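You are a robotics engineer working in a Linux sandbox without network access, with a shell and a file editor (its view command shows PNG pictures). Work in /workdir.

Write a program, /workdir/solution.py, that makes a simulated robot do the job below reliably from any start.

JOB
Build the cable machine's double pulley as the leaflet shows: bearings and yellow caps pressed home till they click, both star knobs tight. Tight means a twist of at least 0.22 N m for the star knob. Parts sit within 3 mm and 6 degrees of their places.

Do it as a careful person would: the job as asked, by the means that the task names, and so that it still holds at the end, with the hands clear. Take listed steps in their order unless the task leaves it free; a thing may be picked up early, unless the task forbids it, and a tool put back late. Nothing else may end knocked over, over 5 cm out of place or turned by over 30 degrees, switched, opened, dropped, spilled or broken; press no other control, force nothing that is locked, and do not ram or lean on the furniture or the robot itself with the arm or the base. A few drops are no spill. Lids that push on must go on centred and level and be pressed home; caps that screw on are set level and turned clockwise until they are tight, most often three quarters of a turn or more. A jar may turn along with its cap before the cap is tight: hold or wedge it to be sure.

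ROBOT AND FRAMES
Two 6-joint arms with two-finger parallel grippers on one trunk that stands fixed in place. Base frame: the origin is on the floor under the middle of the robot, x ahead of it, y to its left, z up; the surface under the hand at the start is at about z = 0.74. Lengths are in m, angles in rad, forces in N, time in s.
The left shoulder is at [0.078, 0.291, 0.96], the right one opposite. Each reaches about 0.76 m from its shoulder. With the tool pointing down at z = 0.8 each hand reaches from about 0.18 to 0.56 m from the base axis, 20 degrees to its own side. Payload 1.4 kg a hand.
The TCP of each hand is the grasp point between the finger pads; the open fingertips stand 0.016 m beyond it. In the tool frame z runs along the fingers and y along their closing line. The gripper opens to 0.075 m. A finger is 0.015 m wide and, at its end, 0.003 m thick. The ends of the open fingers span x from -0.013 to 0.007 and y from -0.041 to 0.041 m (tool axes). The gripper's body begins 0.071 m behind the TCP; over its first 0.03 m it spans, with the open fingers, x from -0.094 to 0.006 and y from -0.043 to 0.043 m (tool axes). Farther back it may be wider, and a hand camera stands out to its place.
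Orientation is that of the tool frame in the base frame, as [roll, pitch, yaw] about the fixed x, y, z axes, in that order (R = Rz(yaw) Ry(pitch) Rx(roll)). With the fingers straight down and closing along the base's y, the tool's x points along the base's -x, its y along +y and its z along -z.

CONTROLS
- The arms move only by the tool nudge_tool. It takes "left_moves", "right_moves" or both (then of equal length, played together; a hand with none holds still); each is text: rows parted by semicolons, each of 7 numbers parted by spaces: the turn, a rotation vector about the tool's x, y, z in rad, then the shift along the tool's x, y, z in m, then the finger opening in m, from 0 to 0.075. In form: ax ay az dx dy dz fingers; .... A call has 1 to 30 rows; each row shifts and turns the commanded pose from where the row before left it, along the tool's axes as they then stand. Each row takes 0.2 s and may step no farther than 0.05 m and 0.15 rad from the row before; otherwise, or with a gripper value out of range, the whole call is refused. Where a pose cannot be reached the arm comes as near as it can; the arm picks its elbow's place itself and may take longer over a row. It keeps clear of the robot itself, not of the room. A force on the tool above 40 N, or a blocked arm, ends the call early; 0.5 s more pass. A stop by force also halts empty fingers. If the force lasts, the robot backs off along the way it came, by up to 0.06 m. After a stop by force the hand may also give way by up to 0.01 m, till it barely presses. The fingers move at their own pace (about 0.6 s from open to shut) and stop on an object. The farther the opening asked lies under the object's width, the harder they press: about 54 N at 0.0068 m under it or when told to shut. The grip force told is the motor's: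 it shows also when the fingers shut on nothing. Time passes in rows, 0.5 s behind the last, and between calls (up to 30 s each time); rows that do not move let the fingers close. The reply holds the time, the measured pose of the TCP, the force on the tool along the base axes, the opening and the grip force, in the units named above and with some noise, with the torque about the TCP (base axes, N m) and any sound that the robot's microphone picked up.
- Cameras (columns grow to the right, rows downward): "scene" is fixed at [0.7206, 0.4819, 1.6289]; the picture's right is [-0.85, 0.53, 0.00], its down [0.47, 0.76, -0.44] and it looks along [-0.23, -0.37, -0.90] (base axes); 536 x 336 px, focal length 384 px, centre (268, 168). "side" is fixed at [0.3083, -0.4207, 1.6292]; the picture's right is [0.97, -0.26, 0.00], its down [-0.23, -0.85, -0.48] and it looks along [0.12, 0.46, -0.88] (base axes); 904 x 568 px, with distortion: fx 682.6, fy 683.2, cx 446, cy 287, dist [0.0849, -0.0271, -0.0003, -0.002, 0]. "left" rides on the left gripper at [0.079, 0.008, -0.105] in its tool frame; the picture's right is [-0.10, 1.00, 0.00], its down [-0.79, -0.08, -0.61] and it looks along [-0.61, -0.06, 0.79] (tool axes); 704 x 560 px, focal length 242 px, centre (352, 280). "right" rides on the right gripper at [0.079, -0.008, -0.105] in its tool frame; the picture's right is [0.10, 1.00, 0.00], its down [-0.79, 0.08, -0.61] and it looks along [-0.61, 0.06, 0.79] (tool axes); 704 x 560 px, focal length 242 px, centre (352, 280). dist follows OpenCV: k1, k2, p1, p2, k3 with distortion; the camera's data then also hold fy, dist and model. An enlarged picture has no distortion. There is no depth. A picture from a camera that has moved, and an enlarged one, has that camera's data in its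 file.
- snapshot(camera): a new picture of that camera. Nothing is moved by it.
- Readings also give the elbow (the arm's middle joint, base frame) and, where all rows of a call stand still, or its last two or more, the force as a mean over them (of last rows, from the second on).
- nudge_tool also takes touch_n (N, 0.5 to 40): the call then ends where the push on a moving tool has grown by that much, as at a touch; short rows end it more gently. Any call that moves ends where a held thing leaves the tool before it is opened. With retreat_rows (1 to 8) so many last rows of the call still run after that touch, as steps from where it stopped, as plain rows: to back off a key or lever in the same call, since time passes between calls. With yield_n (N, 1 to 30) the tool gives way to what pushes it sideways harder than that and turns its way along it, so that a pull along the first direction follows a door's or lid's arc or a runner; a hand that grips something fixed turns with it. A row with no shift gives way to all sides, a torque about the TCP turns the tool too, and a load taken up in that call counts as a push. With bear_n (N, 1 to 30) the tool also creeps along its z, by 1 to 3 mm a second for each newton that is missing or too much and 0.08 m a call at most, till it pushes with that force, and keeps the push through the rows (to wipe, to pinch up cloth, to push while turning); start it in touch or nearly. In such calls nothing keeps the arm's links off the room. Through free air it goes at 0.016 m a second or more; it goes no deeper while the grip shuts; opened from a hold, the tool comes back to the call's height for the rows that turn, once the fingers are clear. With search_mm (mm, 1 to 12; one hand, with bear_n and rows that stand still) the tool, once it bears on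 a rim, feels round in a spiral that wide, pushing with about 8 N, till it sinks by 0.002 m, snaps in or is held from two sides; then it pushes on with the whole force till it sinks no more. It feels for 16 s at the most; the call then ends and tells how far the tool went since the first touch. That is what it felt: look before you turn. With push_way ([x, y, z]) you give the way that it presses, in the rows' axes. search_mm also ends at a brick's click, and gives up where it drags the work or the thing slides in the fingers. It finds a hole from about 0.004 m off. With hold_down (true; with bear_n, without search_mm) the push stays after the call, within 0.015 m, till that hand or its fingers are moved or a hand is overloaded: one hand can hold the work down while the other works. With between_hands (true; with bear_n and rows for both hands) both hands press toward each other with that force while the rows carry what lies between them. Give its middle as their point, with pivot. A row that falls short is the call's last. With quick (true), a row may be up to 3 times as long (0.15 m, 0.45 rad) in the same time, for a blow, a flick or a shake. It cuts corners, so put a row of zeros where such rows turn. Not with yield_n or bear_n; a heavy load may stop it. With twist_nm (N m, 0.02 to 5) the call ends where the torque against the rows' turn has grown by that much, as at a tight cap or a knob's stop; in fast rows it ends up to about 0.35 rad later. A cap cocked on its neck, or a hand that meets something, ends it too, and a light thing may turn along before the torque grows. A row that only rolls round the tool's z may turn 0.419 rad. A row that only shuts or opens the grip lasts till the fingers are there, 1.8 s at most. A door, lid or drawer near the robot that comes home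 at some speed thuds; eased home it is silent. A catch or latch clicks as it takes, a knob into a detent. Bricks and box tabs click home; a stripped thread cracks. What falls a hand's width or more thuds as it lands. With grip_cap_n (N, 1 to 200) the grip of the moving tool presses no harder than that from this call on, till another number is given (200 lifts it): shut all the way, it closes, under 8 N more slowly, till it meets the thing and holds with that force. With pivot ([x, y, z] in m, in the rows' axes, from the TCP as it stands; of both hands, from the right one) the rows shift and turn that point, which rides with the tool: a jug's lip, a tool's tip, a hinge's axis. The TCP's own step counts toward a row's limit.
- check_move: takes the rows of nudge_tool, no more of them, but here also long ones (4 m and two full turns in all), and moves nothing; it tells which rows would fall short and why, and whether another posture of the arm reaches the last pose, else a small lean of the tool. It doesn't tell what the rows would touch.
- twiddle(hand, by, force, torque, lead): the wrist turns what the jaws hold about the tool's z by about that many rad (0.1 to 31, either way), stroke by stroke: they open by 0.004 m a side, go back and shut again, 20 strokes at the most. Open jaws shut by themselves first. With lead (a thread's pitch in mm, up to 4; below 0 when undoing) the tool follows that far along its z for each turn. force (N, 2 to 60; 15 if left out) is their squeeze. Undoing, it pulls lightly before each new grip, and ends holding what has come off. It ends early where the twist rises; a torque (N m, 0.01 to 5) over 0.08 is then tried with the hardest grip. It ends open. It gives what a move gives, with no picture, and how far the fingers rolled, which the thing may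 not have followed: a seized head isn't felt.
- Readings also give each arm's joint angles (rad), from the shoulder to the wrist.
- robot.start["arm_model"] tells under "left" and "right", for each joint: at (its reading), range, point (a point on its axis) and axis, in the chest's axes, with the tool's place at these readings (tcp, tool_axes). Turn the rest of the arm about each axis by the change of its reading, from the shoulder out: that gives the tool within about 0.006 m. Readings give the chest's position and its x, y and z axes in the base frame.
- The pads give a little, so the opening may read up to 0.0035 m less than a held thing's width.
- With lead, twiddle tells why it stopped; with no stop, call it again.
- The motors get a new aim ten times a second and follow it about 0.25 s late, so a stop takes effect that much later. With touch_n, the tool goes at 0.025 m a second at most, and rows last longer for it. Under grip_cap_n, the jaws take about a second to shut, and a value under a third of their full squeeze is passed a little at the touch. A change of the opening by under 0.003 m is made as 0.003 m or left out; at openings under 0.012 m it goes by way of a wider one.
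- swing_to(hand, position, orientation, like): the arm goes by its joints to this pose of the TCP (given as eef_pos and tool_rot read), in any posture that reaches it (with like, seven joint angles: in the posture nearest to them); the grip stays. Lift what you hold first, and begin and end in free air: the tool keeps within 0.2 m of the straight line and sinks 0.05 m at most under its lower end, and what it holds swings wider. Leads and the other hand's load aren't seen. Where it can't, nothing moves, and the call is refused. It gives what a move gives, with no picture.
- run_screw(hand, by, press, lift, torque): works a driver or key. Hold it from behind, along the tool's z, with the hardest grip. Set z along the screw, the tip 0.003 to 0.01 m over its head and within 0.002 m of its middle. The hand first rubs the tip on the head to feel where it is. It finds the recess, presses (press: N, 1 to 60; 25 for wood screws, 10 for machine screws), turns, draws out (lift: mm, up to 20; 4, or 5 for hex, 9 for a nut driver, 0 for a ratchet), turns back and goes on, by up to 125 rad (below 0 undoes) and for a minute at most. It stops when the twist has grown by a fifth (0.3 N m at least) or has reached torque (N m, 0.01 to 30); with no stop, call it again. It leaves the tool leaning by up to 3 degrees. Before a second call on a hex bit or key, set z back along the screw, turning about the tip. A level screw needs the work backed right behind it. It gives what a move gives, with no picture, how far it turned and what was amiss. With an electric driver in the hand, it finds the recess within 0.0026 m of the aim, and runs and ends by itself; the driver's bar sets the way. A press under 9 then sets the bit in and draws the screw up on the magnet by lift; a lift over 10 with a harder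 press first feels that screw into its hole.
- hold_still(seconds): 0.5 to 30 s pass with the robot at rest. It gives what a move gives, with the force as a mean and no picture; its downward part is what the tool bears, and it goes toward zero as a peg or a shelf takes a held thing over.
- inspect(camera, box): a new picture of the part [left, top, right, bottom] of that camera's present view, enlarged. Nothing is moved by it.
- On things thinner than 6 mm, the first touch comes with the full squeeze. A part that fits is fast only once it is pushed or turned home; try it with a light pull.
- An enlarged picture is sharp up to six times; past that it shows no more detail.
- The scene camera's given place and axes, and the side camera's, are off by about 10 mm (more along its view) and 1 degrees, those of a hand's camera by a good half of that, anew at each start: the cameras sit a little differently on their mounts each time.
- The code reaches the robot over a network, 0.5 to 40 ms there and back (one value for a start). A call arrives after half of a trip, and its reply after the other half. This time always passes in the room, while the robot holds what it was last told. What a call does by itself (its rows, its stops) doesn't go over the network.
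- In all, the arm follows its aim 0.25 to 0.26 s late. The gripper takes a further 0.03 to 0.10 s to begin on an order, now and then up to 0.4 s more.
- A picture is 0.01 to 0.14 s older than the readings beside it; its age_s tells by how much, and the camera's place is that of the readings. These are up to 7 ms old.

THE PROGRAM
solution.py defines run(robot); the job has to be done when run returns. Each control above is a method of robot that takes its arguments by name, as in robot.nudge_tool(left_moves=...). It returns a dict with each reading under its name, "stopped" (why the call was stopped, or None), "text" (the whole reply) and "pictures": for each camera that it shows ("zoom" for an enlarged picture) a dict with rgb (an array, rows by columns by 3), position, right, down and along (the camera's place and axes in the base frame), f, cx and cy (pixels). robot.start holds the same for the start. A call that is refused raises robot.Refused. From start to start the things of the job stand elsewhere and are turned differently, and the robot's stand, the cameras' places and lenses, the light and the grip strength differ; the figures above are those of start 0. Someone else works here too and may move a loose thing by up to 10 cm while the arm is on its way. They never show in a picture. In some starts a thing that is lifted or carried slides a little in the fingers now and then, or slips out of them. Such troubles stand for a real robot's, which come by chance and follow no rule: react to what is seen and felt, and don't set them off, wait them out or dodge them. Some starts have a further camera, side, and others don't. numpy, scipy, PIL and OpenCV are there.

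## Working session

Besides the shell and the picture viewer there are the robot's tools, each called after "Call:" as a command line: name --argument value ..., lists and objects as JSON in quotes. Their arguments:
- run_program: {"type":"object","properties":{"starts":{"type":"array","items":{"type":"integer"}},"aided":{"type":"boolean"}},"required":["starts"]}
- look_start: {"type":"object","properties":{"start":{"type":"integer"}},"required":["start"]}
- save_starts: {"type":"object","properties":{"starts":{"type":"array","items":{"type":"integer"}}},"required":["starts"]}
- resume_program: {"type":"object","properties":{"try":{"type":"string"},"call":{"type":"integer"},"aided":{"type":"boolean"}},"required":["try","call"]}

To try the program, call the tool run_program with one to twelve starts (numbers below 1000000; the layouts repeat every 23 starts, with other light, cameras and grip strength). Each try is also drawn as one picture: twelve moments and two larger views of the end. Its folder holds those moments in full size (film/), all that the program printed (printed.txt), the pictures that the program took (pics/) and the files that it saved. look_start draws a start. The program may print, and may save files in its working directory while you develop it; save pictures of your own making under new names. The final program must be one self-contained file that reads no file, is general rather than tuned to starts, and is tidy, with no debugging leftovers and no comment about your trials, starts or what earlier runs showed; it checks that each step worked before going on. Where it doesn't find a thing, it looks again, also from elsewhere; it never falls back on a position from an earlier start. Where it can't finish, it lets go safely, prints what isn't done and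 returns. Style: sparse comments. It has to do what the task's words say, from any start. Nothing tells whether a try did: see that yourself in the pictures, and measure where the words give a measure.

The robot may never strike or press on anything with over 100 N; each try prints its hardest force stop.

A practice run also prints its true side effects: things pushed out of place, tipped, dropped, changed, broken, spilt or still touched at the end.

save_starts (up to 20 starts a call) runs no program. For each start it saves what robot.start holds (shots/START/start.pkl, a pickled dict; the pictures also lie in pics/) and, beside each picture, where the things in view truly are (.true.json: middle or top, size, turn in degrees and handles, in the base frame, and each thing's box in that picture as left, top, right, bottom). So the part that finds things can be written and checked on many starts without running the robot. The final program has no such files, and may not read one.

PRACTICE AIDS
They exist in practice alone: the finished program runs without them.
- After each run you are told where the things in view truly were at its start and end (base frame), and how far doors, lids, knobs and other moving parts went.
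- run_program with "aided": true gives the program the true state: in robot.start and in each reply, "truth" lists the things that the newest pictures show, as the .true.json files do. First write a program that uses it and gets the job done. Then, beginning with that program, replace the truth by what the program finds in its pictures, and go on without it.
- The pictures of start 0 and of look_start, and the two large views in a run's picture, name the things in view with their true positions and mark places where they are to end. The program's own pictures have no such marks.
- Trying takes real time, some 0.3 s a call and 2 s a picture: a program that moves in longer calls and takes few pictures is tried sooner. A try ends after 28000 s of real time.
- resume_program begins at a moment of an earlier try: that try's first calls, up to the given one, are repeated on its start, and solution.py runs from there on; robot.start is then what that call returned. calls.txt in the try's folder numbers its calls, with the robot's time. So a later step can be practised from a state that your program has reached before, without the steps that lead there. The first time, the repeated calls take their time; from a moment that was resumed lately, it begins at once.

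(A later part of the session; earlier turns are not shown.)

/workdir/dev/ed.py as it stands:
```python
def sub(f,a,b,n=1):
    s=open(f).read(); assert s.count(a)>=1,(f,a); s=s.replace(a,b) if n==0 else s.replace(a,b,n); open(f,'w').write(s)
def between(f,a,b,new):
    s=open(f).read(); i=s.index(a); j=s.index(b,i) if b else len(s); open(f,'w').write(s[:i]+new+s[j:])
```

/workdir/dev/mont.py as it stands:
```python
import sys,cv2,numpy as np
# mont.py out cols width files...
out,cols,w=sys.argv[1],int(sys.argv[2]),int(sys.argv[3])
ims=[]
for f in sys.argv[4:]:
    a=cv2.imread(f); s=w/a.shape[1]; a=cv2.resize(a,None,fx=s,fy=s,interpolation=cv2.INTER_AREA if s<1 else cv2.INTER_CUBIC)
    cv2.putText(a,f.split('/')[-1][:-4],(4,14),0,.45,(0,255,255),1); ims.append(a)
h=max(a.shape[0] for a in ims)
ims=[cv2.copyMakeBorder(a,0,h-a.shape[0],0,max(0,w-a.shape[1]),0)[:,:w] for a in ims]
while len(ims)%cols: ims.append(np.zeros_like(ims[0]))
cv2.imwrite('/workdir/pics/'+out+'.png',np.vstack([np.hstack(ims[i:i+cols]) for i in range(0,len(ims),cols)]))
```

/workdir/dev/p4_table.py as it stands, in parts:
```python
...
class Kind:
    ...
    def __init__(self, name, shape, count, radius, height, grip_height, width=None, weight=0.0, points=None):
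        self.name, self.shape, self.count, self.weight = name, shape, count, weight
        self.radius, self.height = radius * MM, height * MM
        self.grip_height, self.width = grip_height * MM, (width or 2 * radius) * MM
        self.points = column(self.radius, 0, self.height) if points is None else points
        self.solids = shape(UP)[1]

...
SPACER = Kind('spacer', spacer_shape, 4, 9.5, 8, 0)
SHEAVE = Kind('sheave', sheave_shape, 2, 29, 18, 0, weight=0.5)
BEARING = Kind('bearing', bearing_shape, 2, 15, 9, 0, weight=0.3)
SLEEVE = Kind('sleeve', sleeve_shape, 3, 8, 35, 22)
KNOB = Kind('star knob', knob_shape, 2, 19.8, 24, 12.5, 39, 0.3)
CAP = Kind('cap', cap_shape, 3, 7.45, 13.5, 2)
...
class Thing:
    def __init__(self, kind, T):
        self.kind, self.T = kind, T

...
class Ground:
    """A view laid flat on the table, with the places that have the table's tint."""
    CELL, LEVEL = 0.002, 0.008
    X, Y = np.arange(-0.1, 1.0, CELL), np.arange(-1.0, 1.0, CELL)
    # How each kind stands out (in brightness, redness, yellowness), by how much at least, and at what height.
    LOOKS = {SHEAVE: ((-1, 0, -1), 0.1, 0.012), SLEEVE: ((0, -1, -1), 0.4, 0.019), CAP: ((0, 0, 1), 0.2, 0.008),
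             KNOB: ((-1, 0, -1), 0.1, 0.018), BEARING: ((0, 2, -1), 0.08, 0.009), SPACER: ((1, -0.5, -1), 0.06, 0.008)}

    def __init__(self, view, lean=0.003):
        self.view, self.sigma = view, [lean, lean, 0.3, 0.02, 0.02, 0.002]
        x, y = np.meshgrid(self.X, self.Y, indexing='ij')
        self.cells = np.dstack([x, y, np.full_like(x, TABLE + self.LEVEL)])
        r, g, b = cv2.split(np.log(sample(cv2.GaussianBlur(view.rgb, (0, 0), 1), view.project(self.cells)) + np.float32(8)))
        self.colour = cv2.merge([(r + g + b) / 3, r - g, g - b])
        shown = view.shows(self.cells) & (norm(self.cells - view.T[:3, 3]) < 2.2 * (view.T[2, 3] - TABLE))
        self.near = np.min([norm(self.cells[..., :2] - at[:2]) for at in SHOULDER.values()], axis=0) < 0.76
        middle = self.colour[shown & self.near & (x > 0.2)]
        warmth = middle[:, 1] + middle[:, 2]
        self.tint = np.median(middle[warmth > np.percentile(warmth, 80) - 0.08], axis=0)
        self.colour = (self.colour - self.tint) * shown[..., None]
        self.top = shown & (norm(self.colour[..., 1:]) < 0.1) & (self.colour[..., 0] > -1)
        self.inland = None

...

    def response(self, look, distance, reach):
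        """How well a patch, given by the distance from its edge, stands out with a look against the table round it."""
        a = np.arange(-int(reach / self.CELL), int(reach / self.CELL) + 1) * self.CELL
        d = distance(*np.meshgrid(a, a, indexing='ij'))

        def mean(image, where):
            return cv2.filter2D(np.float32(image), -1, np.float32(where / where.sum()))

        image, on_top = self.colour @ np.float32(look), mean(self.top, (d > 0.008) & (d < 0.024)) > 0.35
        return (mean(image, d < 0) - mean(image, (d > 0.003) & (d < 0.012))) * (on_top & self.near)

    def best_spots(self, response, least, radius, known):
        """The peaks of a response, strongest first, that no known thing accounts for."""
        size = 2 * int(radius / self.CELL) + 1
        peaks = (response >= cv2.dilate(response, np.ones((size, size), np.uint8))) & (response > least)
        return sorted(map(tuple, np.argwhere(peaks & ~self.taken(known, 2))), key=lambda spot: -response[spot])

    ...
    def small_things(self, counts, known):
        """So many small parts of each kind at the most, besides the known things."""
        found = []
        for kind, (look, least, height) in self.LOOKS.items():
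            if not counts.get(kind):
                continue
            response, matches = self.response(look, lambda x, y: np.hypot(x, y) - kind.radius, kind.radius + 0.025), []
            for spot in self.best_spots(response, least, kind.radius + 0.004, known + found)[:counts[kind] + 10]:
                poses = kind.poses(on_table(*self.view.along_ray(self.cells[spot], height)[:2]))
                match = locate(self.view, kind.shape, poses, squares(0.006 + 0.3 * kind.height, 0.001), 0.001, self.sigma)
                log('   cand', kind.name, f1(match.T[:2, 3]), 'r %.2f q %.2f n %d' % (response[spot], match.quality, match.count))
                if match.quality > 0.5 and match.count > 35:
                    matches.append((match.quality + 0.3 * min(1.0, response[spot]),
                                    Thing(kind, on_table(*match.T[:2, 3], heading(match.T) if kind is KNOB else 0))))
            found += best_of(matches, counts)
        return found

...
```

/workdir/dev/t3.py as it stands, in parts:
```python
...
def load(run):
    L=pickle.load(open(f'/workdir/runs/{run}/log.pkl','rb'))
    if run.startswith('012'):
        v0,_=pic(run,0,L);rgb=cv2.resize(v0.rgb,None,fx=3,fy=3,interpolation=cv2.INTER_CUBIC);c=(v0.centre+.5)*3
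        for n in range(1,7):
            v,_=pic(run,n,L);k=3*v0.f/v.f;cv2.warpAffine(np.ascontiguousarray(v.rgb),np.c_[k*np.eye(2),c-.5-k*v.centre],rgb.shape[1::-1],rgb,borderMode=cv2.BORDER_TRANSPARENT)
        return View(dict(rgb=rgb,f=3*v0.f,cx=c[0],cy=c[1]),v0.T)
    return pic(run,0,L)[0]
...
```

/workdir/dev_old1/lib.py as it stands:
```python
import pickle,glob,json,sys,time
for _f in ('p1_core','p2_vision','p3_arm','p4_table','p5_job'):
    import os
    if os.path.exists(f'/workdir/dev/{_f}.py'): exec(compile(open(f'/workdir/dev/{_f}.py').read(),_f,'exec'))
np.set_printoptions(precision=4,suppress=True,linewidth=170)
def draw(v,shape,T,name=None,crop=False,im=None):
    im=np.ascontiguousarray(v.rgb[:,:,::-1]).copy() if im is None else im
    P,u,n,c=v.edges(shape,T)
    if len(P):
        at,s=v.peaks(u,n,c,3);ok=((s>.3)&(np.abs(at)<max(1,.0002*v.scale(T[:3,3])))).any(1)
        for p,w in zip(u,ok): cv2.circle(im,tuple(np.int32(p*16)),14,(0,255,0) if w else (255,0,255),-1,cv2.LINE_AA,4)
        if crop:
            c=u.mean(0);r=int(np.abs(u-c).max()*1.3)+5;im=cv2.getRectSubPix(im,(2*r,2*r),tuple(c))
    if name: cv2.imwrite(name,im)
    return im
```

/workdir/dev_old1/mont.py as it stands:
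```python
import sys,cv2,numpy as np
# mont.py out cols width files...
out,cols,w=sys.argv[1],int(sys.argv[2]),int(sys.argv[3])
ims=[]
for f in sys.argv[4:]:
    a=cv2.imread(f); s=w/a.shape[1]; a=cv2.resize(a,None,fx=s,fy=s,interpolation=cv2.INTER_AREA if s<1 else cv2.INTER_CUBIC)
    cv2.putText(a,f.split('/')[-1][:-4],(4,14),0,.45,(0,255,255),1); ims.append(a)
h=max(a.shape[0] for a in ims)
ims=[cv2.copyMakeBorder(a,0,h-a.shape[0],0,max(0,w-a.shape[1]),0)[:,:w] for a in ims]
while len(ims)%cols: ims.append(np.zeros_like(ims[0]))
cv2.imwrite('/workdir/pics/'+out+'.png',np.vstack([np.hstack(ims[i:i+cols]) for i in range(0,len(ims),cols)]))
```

View /workdir/pics/m.png

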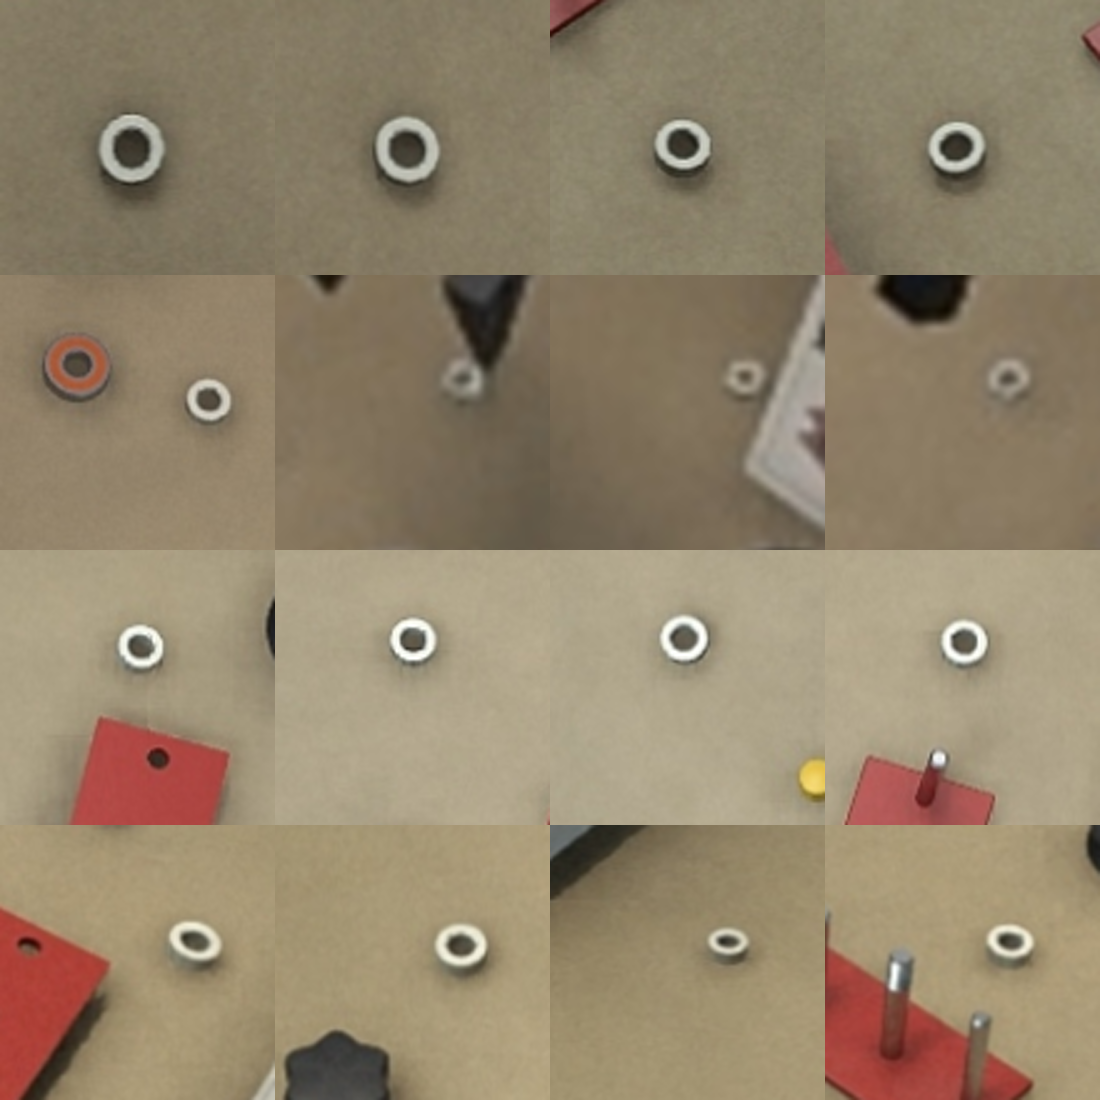

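```bash
cd /workdir/dev; cat ed.py; python3 - <<'E'
from ed import *
f='p4_table.py'
between(f,"    # How each kind stands out","    def __init__(self, view, lean",'''    # How each kind stands out (in brightness, redness, yellowness), by how much at least, at what height, and its bore.
    LOOKS = {SHEAVE: ((-1, 0, -1), 0.1, 0.012, 0.016), SLEEVE: ((0, -1, -1), 0.15, 0.019, 0), CAP: ((0, 0, 1), 0.1, 0.008, 0),
             KNOB: ((-1, 0, -1), 0.1, 0.018, 0), BEARING: ((0, 2, -1), 0.08, 0.009, 0.007), SPACER: ((1, 0, -0.5), 0.05, 0.008, 0.0055)}

''')
between(f,"    def response(self","    def best_spots",'''    def response(self, look, distance, reach, sectors=1):
        """How well a patch, given by the distance from its edge, stands out from the table on nearly all sides."""
        a = np.arange(-int(reach / self.CELL), int(reach / self.CELL) + 1) * self.CELL
        x, y = np.meshgrid(a, a, indexing='ij')
        d, sector = distance(x, y), (np.arctan2(y, x) + 4) // (2 * np.pi / sectors) % sectors

        def mean(image, where):
            return cv2.filter2D(np.float32(image), -1, np.float32(where / where.sum()))

        image, on_top = self.colour @ np.float32(look), mean(self.top, (d > 0.008) & (d < 0.024)) > 0.35
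        contrast = [mean(image, (d < 0) & (sector == k)) - mean(image, (d > 0.002) & (d < 0.01) & (sector == k)) for k in range(sectors)]
        return np.sort(contrast, axis=0)[sectors // 6] * (on_top & self.near)

''')
sub(f,"for kind, (look, least, height) in","for kind, (look, least, height, bore) in")
sub(f,"""            response, matches = self.response(look, lambda x, y: np.hypot(x, y) - kind.radius, kind.radius + 0.025), []
""","""            middle, matches = (kind.radius + (bore or -kind.radius)) / 2, []
            response = self.response(look, lambda x, y: np.abs(np.hypot(x, y) - middle) + middle - kind.radius, kind.radius + 0.025, 6)
""")
E
python3 t3.py 0 014 012; python3 t3.py 1 014_start0 | grep cand | awk '{printf "%s;", $0} END{print ""}' | sed 's/   cand//g' | cut -c1-3500
```

```text
def sub(f,a,b,n=1):
    s=open(f).read(); assert s.count(a)>=1,(f,a); s=s.replace(a,b) if n==0 else s.replace(a,b,n); open(f,'w').write(s)
def between(f,a,b,new):
    s=open(f).read(); i=s.index(a); j=s.index(b,i) if b else len(s); open(f,'w').write(s[:i]+new+s[j:])
014_start0 t 10.1 leaflet 1 spac 2 1 0 2|shea 1 0|bear 2 2|slee 2 3 5|star 18 387|cap 7 191 247|cove 2|axle 0
014_start2 t 9.3 leaflet 1 spac 2 2 5 5|shea 5 8|bear 2 6|slee 7 5 6|star 3 8|cap 178 210 7|cove 3|axle 0
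014_start7 t 9.5 leaflet 1 spac 2 1 2 1|shea 4 3|bear 3 4|slee 4 3 1|star 1 2|cap 3 265 205|cove 3|axle 0
014_start8 t 9.8 leaflet 1 spac 3 2 3 1|shea 4 2|bear 2 7|slee 5 4 2|star 5 6|cap 180 101 5|cove 3|axle 0
012_start0 t 10.2 leaflet 1 spac 3 0 1 2|shea 1 1|bear 2 2|slee 2 2 5|star 17 13|cap 191 247 7|cove 1|axle 0
012_start2 t 8.8 leaflet 1 spac 2 2 5 5|shea 6 9|bear 3 6|slee 7 5 6|star 3 8|cap 178 7 211|cove 3|axle 0
012_start5 t 9.7 leaflet 0 spac 32 32 36 29|shea 27 32|bear 24 30|slee 27 24 34|star 31 25|cap 31 85 85|cove 191|axle  MISSING
012_start7 t 9.1 leaflet 1 spac 2 2 1 1|shea 3 3|bear 3 4|slee 4 1 3|star 1 2|cap 3 205 265|cove 3|axle 0
 sheave [383.3 292.0] r 0.74 q 0.78 n 122; sheave [515.0 180.5] r 0.65 q 0.77 n 120; sheave [418.5 -243.2] r 0.27 q 0.26 n 40; sheave [586.7 -125.8] r 0.26 q 0.24 n 37; sheave [147.4 -349.4] r 0.21 q 0.22 n 29; sheave [144.8 192.4] r 0.15 q 0.22 n 34; sheave [727.2 -571.1] r 0.15 q 0.32 n 50; sleeve [310.1 -15.3] r 0.74 q 0.70 n 78; sleeve [541.3 -242.0] r 0.65 q 0.56 n 63; sleeve [474.8 -9.7] r 0.60 q 0.97 n 110; sleeve [541.3 -242.0] r 0.40 q 0.56 n 63; sleeve [326.0 671.6] r 0.21 q 0.17 n 15; cap [506.4 -100.0] r 0.46 q 0.94 n 78; cap [617.7 -246.8] r 0.45 q 0.95 n 79; cap [414.7 -115.5] r 0.43 q 0.93 n 78; star knob [417.0 -236.3] r 0.60 q 0.55 n 65; star knob [577.6 -118.3] r 0.60 q 0.49 n 57; star knob [718.4 -578.3] r 0.39 q 0.39 n 46; star knob [166.7 169.5] r 0.36 q 0.48 n 56; star knob [167.3 47.6] r 0.34 q 0.53 n 62; star knob [297.4 681.9] r 0.25 q 0.20 n 19; star knob [165.8 356.4] r 0.21 q 0.45 n 52; star knob [162.4 194.2] r 0.20 q 0.56 n 65; star knob [166.6 4.1] r 0.20 q 0.51 n 60; star knob [168.4 -347.8] r 0.20 q 0.45 n 55; star knob [135.6 591.4] r 0.19 q 0.42 n 50; star knob [168.0 -118.6] r 0.19 q 0.36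 n 43; bearing [626.8 256.2] r 0.31 q 0.68 n 90; bearing [569.2 330.4] r 0.27 q 0.68 n 90; spacer [541.7 417.5] r 0.44 q 0.90 n 88; spacer [574.7 74.5] r 0.41 q 0.96 n 94; spacer [663.5 391.4] r 0.40 q 0.99 n 98; spacer [390.6 165.0] r 0.35 q 0.97 n 95; spacer [382.6 -510.5] r 0.28 q 0.18 n 18; spacer [158.8 -348.0] r 0.23 q 0.31 n 30; spacer [711.5 -594.9] r 0.21 q 0.44 n 43; spacer [141.1 519.8] r 0.12 q 0.15 n 15; spacer [752.8 -574.1] r 0.11 q 0.30 n 29; spacer [584.7 -118.1] r 0.10 q 0.33 n 32; spacer [134.5 427.1] r 0.08 q 0.27 n 27; spacer [799.8 257.3] r 0.08 q 0.20 n 20; spacer [706.8 -688.7] r 0.08 q 0.48 n 47; spacer [734.6 -574.3] r 0.07 q 0.37 n 36;
```

```bash
cd /workdir/runs; grep -l "PICK axle" */out.txt; grep -n "STROKE\|twist\|knob\|FAILED" 015_start2/out.txt | tail -42 | cut -c1-200; grep -h "CHECKPOINT" 014_start0/out.txt; cat 015_start2/calls.txt | tail -2 | cut -c1-200; ls 015_start2 | grep -v "^v[0-9]"
```

```text
012_start0/out.txt
012_start2/out.txt
014_start0/out.txt
014_start2/out.txt
014_start7/out.txt
014_start8/out.txt
430:913/146 knob [0.1 -0.1 0.3] yaw -138.2 plate turned -0.5
432:916/148 thing star knob q 0.81 n 91 [-0.6 -0.7 2.0 -0.5 -0.0 -0.3] [296.9 93.7 784.5]
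435:925/148 STROKE [ 53.9603 158.9603 114.8039] [-0.5 0.7 0.2]
436:926/148   twist 0.298 of 0.300 [-0.08  0.12  0.1   5.4   5.9  -0.5 ] lag [4.6 -8.7 23.7 -16.7 30.8 19.0] [-0.8 -0.6 0.4] w 38.1
437:927/148   twist 0.300 of 0.300 [0.05 0.04 0.12 4.4  4.5  0.  ] lag [8.9 -8.1 20.2 -6.3 30.0 20.6] [-1.1 -0.4 0.3] w 38.1
438:928/148   twist 0.296 of 0.300 [-0.02  0.01  0.13  3.8   4.1   0.3 ] lag [7.7 -6.4 19.5 -5.2 25.3 22.9] [-1.0 -0.7 0.4] w 38.1
439:929/148   twist 0.161 of 0.162 [ 0.1  -0.02  0.12  0.5  -3.7   0.2 ] lag [7.4 25.5 -8.2 35.3 20.6 20.6] [-0.5 -1.0 -0.1] w 38.1
441:934/150 thing star knob q 0.85 n 96 [-1.9 1.1 -3.7 -0.2 -0.2 0.0] [296.7 94.2 784.6]
442:934/150 knob [0.3 -0.1 0.2] yaw 161.2 plate turned -0.3
444:937/152 thing star knob q 0.81 n 92 [-0.2 -0.6 -1.2 1.4 -1.1 -0.4] [298.0 93.1 784.2]
447:942/152 STROKE [ 53.8054 158.8054 114.6035] [0.9 -0.8 -0.0]
448:943/152   twist 0.302 of 0.300 [-0.11  0.13  0.15  4.    5.5  -0.3 ] lag [6.3 -5.4 17.7 -12.4 29.5 17.0] [1.0 -1.8 0.0] w 38.1
449:944/152   twist 0.301 of 0.300 [0.06 0.11 0.1  4.   4.1  0.  ] lag [7.9 -7.8 22.5 -12.4 27.1 19.7] [0.9 -2.3 0.1] w 38.1
450:945/152   twist 0.300 of 0.300 [-0.06  0.02  0.13  3.6   4.8   0.4 ] lag [8.4 -4.1 16.2 -3.7 24.1 20.6] [0.9 -2.8 0.4] w 38.1
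451:946/152   twist 0.163 of 0.161 [ 0.08 -0.1   0.12 -1.7  -3.4   4.2 ] lag [7.5 59.1 -3.8 26.9 20.4 17.7] [1.6 -3.7 -1.2] w 38.1
453:951/154 thing star knob q 0.89 n 101 [-1.8 1.1 6.4 -0.2 -0.2 0.9] [295.5 94.2 784.4]
454:951/154 knob [0.3 -0.1 -0.1] yaw 100.3 plate turned 0.2
456:954/156 thing star knob q 0.87 n 87 [-0.3 -0.8 -0.2 2.0 -0.9 -0.4] [297.5 93.3 784.0]
459:962/156 STROKE [ 53.8749 158.8749 113.3758] [0.3 -0.3 -0.3]
460:963/156   twist 0.293 of 0.300 [ 0.1  -0.06  0.14  3.7   5.3   0.  ] lag [6.9 -10.4 27.6 -23.8 32.3 26.1] [0.3 -1.0 -0.1] w 37.8
461:964/156   twist 0.301 of 0.300 [ 0.    0.05  0.1   3.5   5.4  -0.1 ] lag [7.6 -10.2 26.4 -17.0 26.5 19.6] [0.4 -1.3 -0.2] w 37.8
462:965/156   twist 0.300 of 0.300 [-0.01  0.04  0.16  3.2   4.1  -0.4 ] lag [7.8 -5.6 17.7 -5.4 23.5 19.4] [0.4 -1.9 -0.0] w 37.8
463:966/156   twist 0.136 of 0.138 [ 0.08 -0.05  0.14  0.5  -0.7   0.7 ] lag [7.9 27.4 -11.9 38.1 21.5 22.9] [0.7 -2.2 -0.6] w 37.8
465:971/158 thing star knob q 0.90 n 90 [-2.3 0.7 -1.1 -0.2 -0.2 -0.0] [296.6 93.7 784.0]
466:971/158 knob [0.3 -0.1 -0.3] yaw 41.3 plate turned -0.2
468:974/160 thing star knob q 0.86 n 86 [-0.4 -0.4 0.2 0.6 -0.5 -0.1] [297.2 93.2 783.9]
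471:982/160 STROKE [ 53.9443 158.9443 114.7938] [0.3 0.3 -0.4]
472:983/160   twist 0.299 of 0.300 [ 0.05  0.07  0.11  3.6   5.2  -0.3 ] lag [6.5 -7.4 22.0 -13.8 29.7 20.4] [0.3 -0.2 -0.3] w 38.1
473:984/160   twist 0.290 of 0.300 [0.04 0.15 0.22 4.3  5.   0.  ] lag [9.7 -5.4 18.9 -5.9 35.3 30.0] [0.2 -0.7 -0.0] w 38.1
474:985/160   twist 0.267 of 0.300 [-0.1   0.01  0.41  2.8   4.3  -1.3 ] lag [4.8 -2.4 17.8 -16.5 37.4 46.8] [2.8 -4.5 0.1] w 38.1
475:986/160   twist 0.133 of 0.162 [ 0.11 -0.03  0.44 -0.2  -1.9   1.2 ] lag [5.9 26.9 -7.1 27.0 32.8 45.0] [3.8 -7.4 -0.5] w 38.1
477:990/161 FAILED the axle plate is not seen ['mount', 'screw', 'see_plate']
479:993/161 PICK star knob right yaw -15 tilt 20 [349.0 -9.0 740.0]
480:996/162 thing star knob q 0.86 n 99 [-0.5 1.3 -517.9 3.7 2.6 -1.5] [352.7 -6.4 738.5]
481:998/163 thing star knob q 0.92 n 103 [-0.5 1.7 -0.6 0.2 -0.5 -0.2] [352.8 -6.9 738.2]
484:1010/164 load star knob q 0.78 n 88 [-10.2 5.5 -0.4 0.8 0.2 -0.5] w 38.1
485:1010/164 THREAD star knob -0.041 cost 0.07 yaw 180 [6.1 0.2 26.4] [-348.3 -9.3 -937.4]
487:1013/166 load star knob q 0.77 n 87 [0.3 5.7 -0.3 0.3 -0.0 -0.4] w 38.1
498:1050/170 load star knob q 0.75 n 85 [1.8 31.1 -0.8 0.4 0.0 -0.2] w 38.1
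501:1051/170 STROKE [ 59.7937 159.7937  63.443 ] [-12.4 1.3 24.8]
503:1056/172 thing star knob q 0.45 n 50 [0.4 0.1 14.1 -0.1 -2.1 -0.3] [289.0 91.4 808.8]
504:1056/172 FAILED the star knob is not where it was ['mount', 'screw', 'see_thing']
25/6 CHECKPOINT 0 sim 23 real 19 cpu 1
43/9 CHECKPOINT 0 sim 61 real 50 cpu 5
110/25 CHECKPOINT 1 sim 141 real 139 cpu 7
162/33 CHECKPOINT 2 sim 211 real 215 cpu 7
191/40 CHECKPOINT 3 sim 252 real 265 cpu 8
233/48 CHECKPOINT 4 sim 308 real 322 cpu 9
273/60 CHECKPOINT 5 sim 359 real 393 cpu 10
343/73 CHECKPOINT 6 sim 452 real 528 cpu 11
438/91 CHECKPOINT 7 sim 560 real 690 cpu 13
489/101 CHECKPOINT 8 sim 636 real 763 cpu 14
549/113 CHECKPOINT 9 sim 721 real 859 cpu 16
580/121 CHECKPOINT 10 sim 766 real 913 cpu 17
623/129 CHECKPOINT 11 sim 827 real 979 cpu 18
671/137 CHECKPOINT 11 sim 911 real 1051 cpu 20
680/138 CHECKPOINT 11 sim 930 real 1063 cpu 20
689/139 CHECKPOINT 11 sim 950 real 1075 cpu 20
1058 1471.9 s nudge_tool
1059 1472.7 s nudge_tool
calls.txt
cp0240.pkl
cp0309.pkl
cp0993.pkl
film
film.png
log.pkl
out.txt
pics
printed.txt
solution.py
```

```bash
cd /workdir/runs; cat 014_start0/printed.txt | head -20 | cut -c1-400; grep -h -A12 "stations" 014_start0/out.txt 014_start7/out.txt | cut -c1-160 | head -40; python3 - <<'E'
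import json,glob
for s in range(12):
    f=glob.glob(f'/workdir/shots/{s}/pics/*scene.true.json')
    T=json.load(open(f[0])); T=T if isinstance(T,list) else T.get('things',T)
    print(s,[(t['name'][:5],[round(x,2) for x in t['centre'][:2]],round(t['yaw'])) for t in T if 'plate' in t['name']], 'y range %.2f %.2f'%(min(t['centre'][1] for t in T),max(t['centre'][1] for t in T)),'x %.2f %.2f'%(min(t['centre'][0] for t in T),max(t['centre'][0] for t in T)),len(T))
E
```

```text
25/6 stations 1877 [np.float64(3.65), np.float64(3.65), np.float64(3.65), np.float64(3.79), np.float64(3.79)] now inf
25/6 PICK axle plate left yaw 5 tilt 20 [410.4 71.0 740.5]
28/7 plate left q 0.85 n 282 [0.1 2.2 0.6 -0.8 0.3 -0.1]
30/8 plate left q 0.90 n 280 [-0.1 -0.9 -0.9 0.1 -0.0 0.1]
33/8 at [-3.0 0.2 37.4]
35/8 grip w 7.4 f 24
35/8 PUT axle plate [365.0 0.0 740.0] -1.5707963267948968
39/8 down [364.6 2.4 741.4] w 7.4
43/9 plate left q 0.89 n 290 [-7.4 2.4 5.4 0.0 -0.6 1.5]
43/9 CHECKPOINT 0 sim 61 real 50 cpu 5
43/9 PICK spacer left yaw -30 tilt 20 [385.0 161.0 740.0]
47/10 thing spacer q 0.95 n 93 [0.2 0.1 -0.0 -5.4 1.4 0.8] [379.6 162.4 740.8]
49/11 thing spacer q 0.98 n 96 [0.8 1.1 17.8 -0.0 -0.5 0.1] [379.5 161.8 740.8]
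--
25/6 stations 1791 [np.float64(4.63), np.float64(4.63), np.float64(4.63), np.float64(4.75), np.float64(4.77)] now inf
25/6 PICK axle plate left yaw -33 tilt 20 [555.8 60.8 740.0]
28/7 plate left q 0.82 n 347 [-0.8 0.5 0.7 1.5 -0.1 -0.5]
30/8 plate left q 0.84 n 333 [-0.1 0.1 1.3 0.1 0.9 0.1]
40/8 at [-1.9 -2.4 37.7]
42/8 grip w 7.4 f 24
42/8 PUT axle plate [315.0 0.0 740.0] -1.8325957145940461
46/8 down [314.6 -0.4 742.9] w 7.4
50/9 plate left q 0.84 n 352 [-13.0 3.0 -6.9 -0.2 -0.2 2.5]
50/9 CHECKPOINT 0 sim 65 real 51 cpu 4
50/9 PICK star knob right yaw 40 tilt 24 [480.0 76.0 740.0]
57/11 plate right q 0.83 n 382 [15.0 18.3 -51.0 -1.7 -3.6 -5.6]
60/12 plate right q 0.85 n 372 [0.8 -0.1 2.2 -1.4 0.8 -0.5]
0 [('axle ', [0.42, 0.07], 5), ('cover', [0.66, 0.12], -94)] y range -0.26 0.41 x 0.30 0.66 16
1 [('axle ', [0.3, 0.15], 178), ('cover', [0.66, 0.11], -89)] y range -0.29 0.57 x 0.30 0.66 16
2 [('axle ', [0.49, 0.06], -86), ('cover', [0.65, 0.08], -92)] y range -0.28 0.46 x 0.28 0.67 16
3 [('axle ', [0.38, 0.18], 62), ('cover', [0.62, 0.09], -91)] y range -0.25 0.50 x 0.38 0.69 16
4 [('axle ', [0.51, 0.11], -86), ('cover', [0.6, 0.06], -88)] y range -0.25 0.44 x 0.35 0.72 16
5 [('axle ', [0.34, 0.34], -134), ('cover', [0.51, 0.46], -42)] y range 0.06 0.73 x 0.13 0.65 16
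6 [('axle ', [0.44, 0.07], 165), ('cover', [0.66, 0.17], -91)] y range -0.30 0.43 x 0.29 0.67 16
7 [('axle ', [0.56, 0.06], -93), ('cover', [0.68, 0.15], -92)] y range -0.33 0.49 x 0.39 0.75 16
8 [('axle ', [0.42, 0.02], -8), ('cover', [0.62, -0.03], -90)] y range -0.41 0.41 x 0.26 0.67 16
9 [('axle ', [0.34, 0.12], 110), ('cover', [0.63, 0.24], -88)] y range -0.25 0.55 x 0.34 0.66 16
10 [('axle ', [0.54, 0.24], -98), ('cover', [0.67, 0.22], -85)] y range -0.22 0.55 x 0.35 0.70 16
11 [('axle ', [0.5, -0.03], -87), ('cover', [0.58, -0.03], -95)] y range -0.48 0.31 x 0.35 0.66 16
```

```bash
cd /workdir/runs; python3 - <<'E'
import re,glob,numpy as np,collections
S=collections.defaultdict(list)
for f in glob.glob('01[45]_*/out.txt'):
    for l in open(f):
        m=re.match(r'\S+ (plate|thing|load|post|mounted) ?(.*?) ?q ([\d.]+) n (\d+)',l)
        if m: S[m[1],m[2]].append((float(m[3]),int(m[4])))
for k,v in sorted(S.items()):
    v=np.array(v);print(k,len(v),'q',np.percentile(v[:,0],[0,5,25,50]).round(2),'n',np.percentile(v[:,1],[0,5,50]).round())
E
grep -h "mounted" 014*/out.txt 015*/out.txt | cut -c1-120 | head -40; grep -A22 "THREAD star" 015_start2/out.txt | head -34 | cut -c1-180
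```

```text
('load', 'bearing') 10 q [0.62 0.62 0.67 0.86] n [ 80.  80. 111.]
('load', 'cover plate') 6 q [0.8  0.8  0.82 0.88] n [164. 164. 183.]
('load', 'sheave') 6 q [0.69 0.7  0.76 0.8 ] n [ 96.  98. 111.]
('load', 'sleeve') 14 q [0.74 0.76 0.82 0.86] n [64. 67. 78.]
('load', 'spacer') 14 q [0.7  0.75 0.83 0.94] n [57. 60. 75.]
('load', 'star knob') 5 q [0.75 0.75 0.76 0.77] n [85. 85. 87.]
('mounted', 'bearing') 4 q [0.3  0.34 0.49 0.57] n [27. 32. 60.]
('mounted', 'cover plate') 1 q [0.98 0.98 0.98 0.98] n [116. 116. 116.]
('mounted', 'sheave') 3 q [0.15 0.21 0.45 0.75] n [18. 25. 92.]
('mounted', 'sleeve') 6 q [0.65 0.68 0.82 0.89] n [44. 46. 67.]
('mounted', 'spacer') 4 q [0.72 0.72 0.73 0.78] n [46. 47. 56.]
('plate', 'left') 96 q [0.   0.7  0.79 0.85] n [  0.  88. 200.]
('plate', 'right') 128 q [0.   0.56 0.64 0.7 ] n [  0.  85. 184.]
('post', '') 18 q [0.45 0.55 0.73 0.8 ] n [ 8. 16. 42.]
('thing', 'bearing') 6 q [0.87 0.88 0.93 0.96] n [115. 117. 126.]
('thing', 'cover plate') 19 q [0.37 0.37 0.49 0.77] n [ 67.  69. 178.]
('thing', 'sheave') 6 q [0.76 0.76 0.79 0.83] n [115. 116. 126.]
('thing', 'sleeve') 12 q [0.86 0.88 0.93 0.95] n [ 96.  99. 106.]
('thing', 'spacer') 10 q [0.95 0.95 0.95 0.96] n [92. 92. 94.]
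('thing', 'star knob') 85 q [0.45 0.79 0.82 0.86] n [50. 88. 96.]
110/25 mounted spacer q 0.73 n 46 [-0.0 0.3 1.2] [1.8 3.9 1000.0]
162/33 mounted spacer q 0.72 n 50 [-0.0 -0.1 1.5] [-0.3 3.7 1000.0]
191/40 mounted sheave q 0.75 n 92 [-0.0 0.3 0.3] [2.5 4.0 1000.0]
233/48 mounted sheave q 0.80 n 99 [0.1 -0.4 0.6] [-2.1 4.6 1000.0]
273/60 mounted bearing q 0.55 n 58 [-0.0 -0.1 1.6] [-3.0 0.5 1000.0]
330/71 mounted bearing q 0.61 n 64 [0.0 0.1 2.4] [1.6 -2.0 1000.0]
343/73 mounted bearing q 0.60 n 63 [0.0 0.1 0.4] [1.9 -3.2 1000.0]
438/91 mounted spacer q 0.84 n 63 [-0.1 -0.0 2.1] [-4.7 -1.1 1000.0]
489/101 mounted spacer q 0.87 n 62 [-0.0 0.5 1.0] [4.0 0.1 1000.0]
549/113 mounted sleeve q 0.89 n 59 [-0.0 0.2 0.3] [10.7 1.8 999.9]
580/121 mounted sleeve q 0.65 n 44 [0.0 0.0 0.2] [6.0 -1.1 1000.0]
623/129 mounted sleeve q 0.79 n 52 [0.0 0.1 0.5] [9.5 2.6 1000.0]
154/29 mounted sleeve q 0.89 n 75 [-0.0 0.3 1.0] [-0.5 -1.9 1000.0]
189/37 mounted sleeve q 0.90 n 76 [0.1 -0.0 -0.0] [-3.0 -6.6 1000.0]
240/45 mounted sleeve q 0.96 n 92 [-0.0 -0.3 1.0] [-2.5 -8.1 1000.0]
107/22 mounted sheave q 0.15 n 18 [0.0 -0.1 -1.4] [2.0 1.6 1000.0]
185/39 mounted bearing q 0.30 n 27 [0.1 -0.0 -3.7] [1.5 4.9 1000.0]
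309/10 mounted cover plate q 0.98 n 116 [-0.1 0.0 1.3] [2.5 3.7 1000.0]
327/13 THREAD star knob -0.041 cost 0.07 yaw 180 [12.3 -0.2 29.0] [-463.3 12.0 -886.1]
330/14 plate right q 0.76 n 76 [0.3 -1.1 -3.9 0.3 0.4 -0.1]
331/15 load star knob q 0.78 n 88 [-1.6 3.2 0.1 0.3 -0.0 -0.3] w 38.1
331/15 post q 0.72 n 31 [0.0 0.0 0.0]
333/16 plate right q 0.81 n 38 [0.5 0.3 -9.1 0.1 0.2 -0.5]
337/16 aligned (0, 0) [0.1 0.1 -0.6 -8.9] [-1.0 0.2 2.7]
338/16 dipped [1.0 0.5 -1.4]
339/16 felt [1.6 0.2 -5.6] [-0.3  1.3 -0.5]
340/16 sunk [0.8 -0.9 8.5] [-0.3 -0.7  5.8]
340/16 STROKE [ 54.0537 159.0537  73.5846] [0.8 -0.9 8.5]
341/16   twist 0.293 of 0.300 [-0.15  0.    0.12  2.9   3.2   2.9 ] lag [7.0 -5.7 20.8 4.7 22.4 26.6] [1.0 -1.4 8.9] w 38.1
345/17 plate right q 0.63 n 184 [-10.7 -5.8 5.4 -0.5 -0.6 0.7]
346/18 thing star knob q 0.85 n 96 [-2.2 -0.1 3.2 0.1 0.2 -0.9] [296.5 96.1 793.0]
346/18 knob [-0.2 0.1 8.4] yaw -16.5 plate turned 0.3
348/19 plate right q 0.68 n 210 [9.5 6.0 4.4 1.0 -0.3 -0.8]
349/20 thing star knob q 0.80 n 90 [-0.7 -0.6 -0.3 1.1 -1.1 -0.5] [297.6 95.0 792.5]
352/20 at [0.6 1.5 13.7]
354/20 grip w 38.1 f 35
354/20 STROKE [ 54.011  159.011  117.6832] [0.4 0.1 8.4]
355/20   twist 0.297 of 0.300 [ 0.09 -0.03  0.13  4.    2.9   4.2 ] lag [8.1 -7.6 24.9 -5.5 35.0 23.0] [0.2 -0.4 8.7] w 38.1
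356/20   twist 0.297 of 0.300 [-0.03  0.05  0.1   2.4   3.4   2.9 ] lag [8.0 -8.0 25.3 0.7 29.5 23.0] [-0.0 -0.6 8.7] w 38.1
357/20   twist 0.297 of 0.300 [-0.1   0.03  0.11  2.7   4.2   2.7 ] lag [8.1 -6.3 23.0 5.0 25.0 23.9] [0.1 -0.7 8.9] w 38.1
358/20   twist 0.209 of 0.211 [ 0.06 -0.03  0.1  -0.4  -2.5   0.4 ] lag [7.7 15.6 -1.7 -4.2 23.7 21.1] [-0.2 -1.5 8.6] w 38.1
--
1010/164 THREAD star knob -0.041 cost 0.07 yaw 180 [6.1 0.2 26.4] [-348.3 -9.3 -937.4]
1012/165 plate right q 0.57 n 115 [0.7 -0.4 -175.8 -5.7 18.1 1.9]
1013/166 load star knob q 0.77 n 87 [0.3 5.7 -0.3 0.3 -0.0 -0.4] w 38.1
1013/166 post q 0.57 n 8 [-0.0 -0.0 0.0]
1015/167 plate right q 0.78 n 112 [0.5 -0.5 5.1 -9.0 -16.2 -1.9]
1030/168 plate right q 0.74 n 99 [-0.3 1.0 0.0 -0.2 0.1 -0.5]
1044/168 aligned (0, 0) [-2.0 -3.0 -7.1 1.3] [-6.9 0.6 9.2]
1045/168 dipped [-7.0 0.5 8.8]
1046/168 felt [-7.6 0.7 9.2] [-0.4 -1.1  2.3]
1047/168 felt [-8.7 0.6 9.3] [ 0.1 -1.2  2.1]
```

```bash
cd /workdir/dev; python3 sh.py 015_start2 2 600 16 18; cp ../pics/m.png /tmp/a.png; python3 sh.py 014_start0 2 600 59 72; cp ../pics/m.png /tmp/b.png; python3 -c "
import cv2,numpy as np
cv2.imwrite('/workdir/pics/m.png',np.vstack([cv2.imread('/tmp/a.png'),cv2.imread('/tmp/b.png')]))"
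```

```text
(no output)
```

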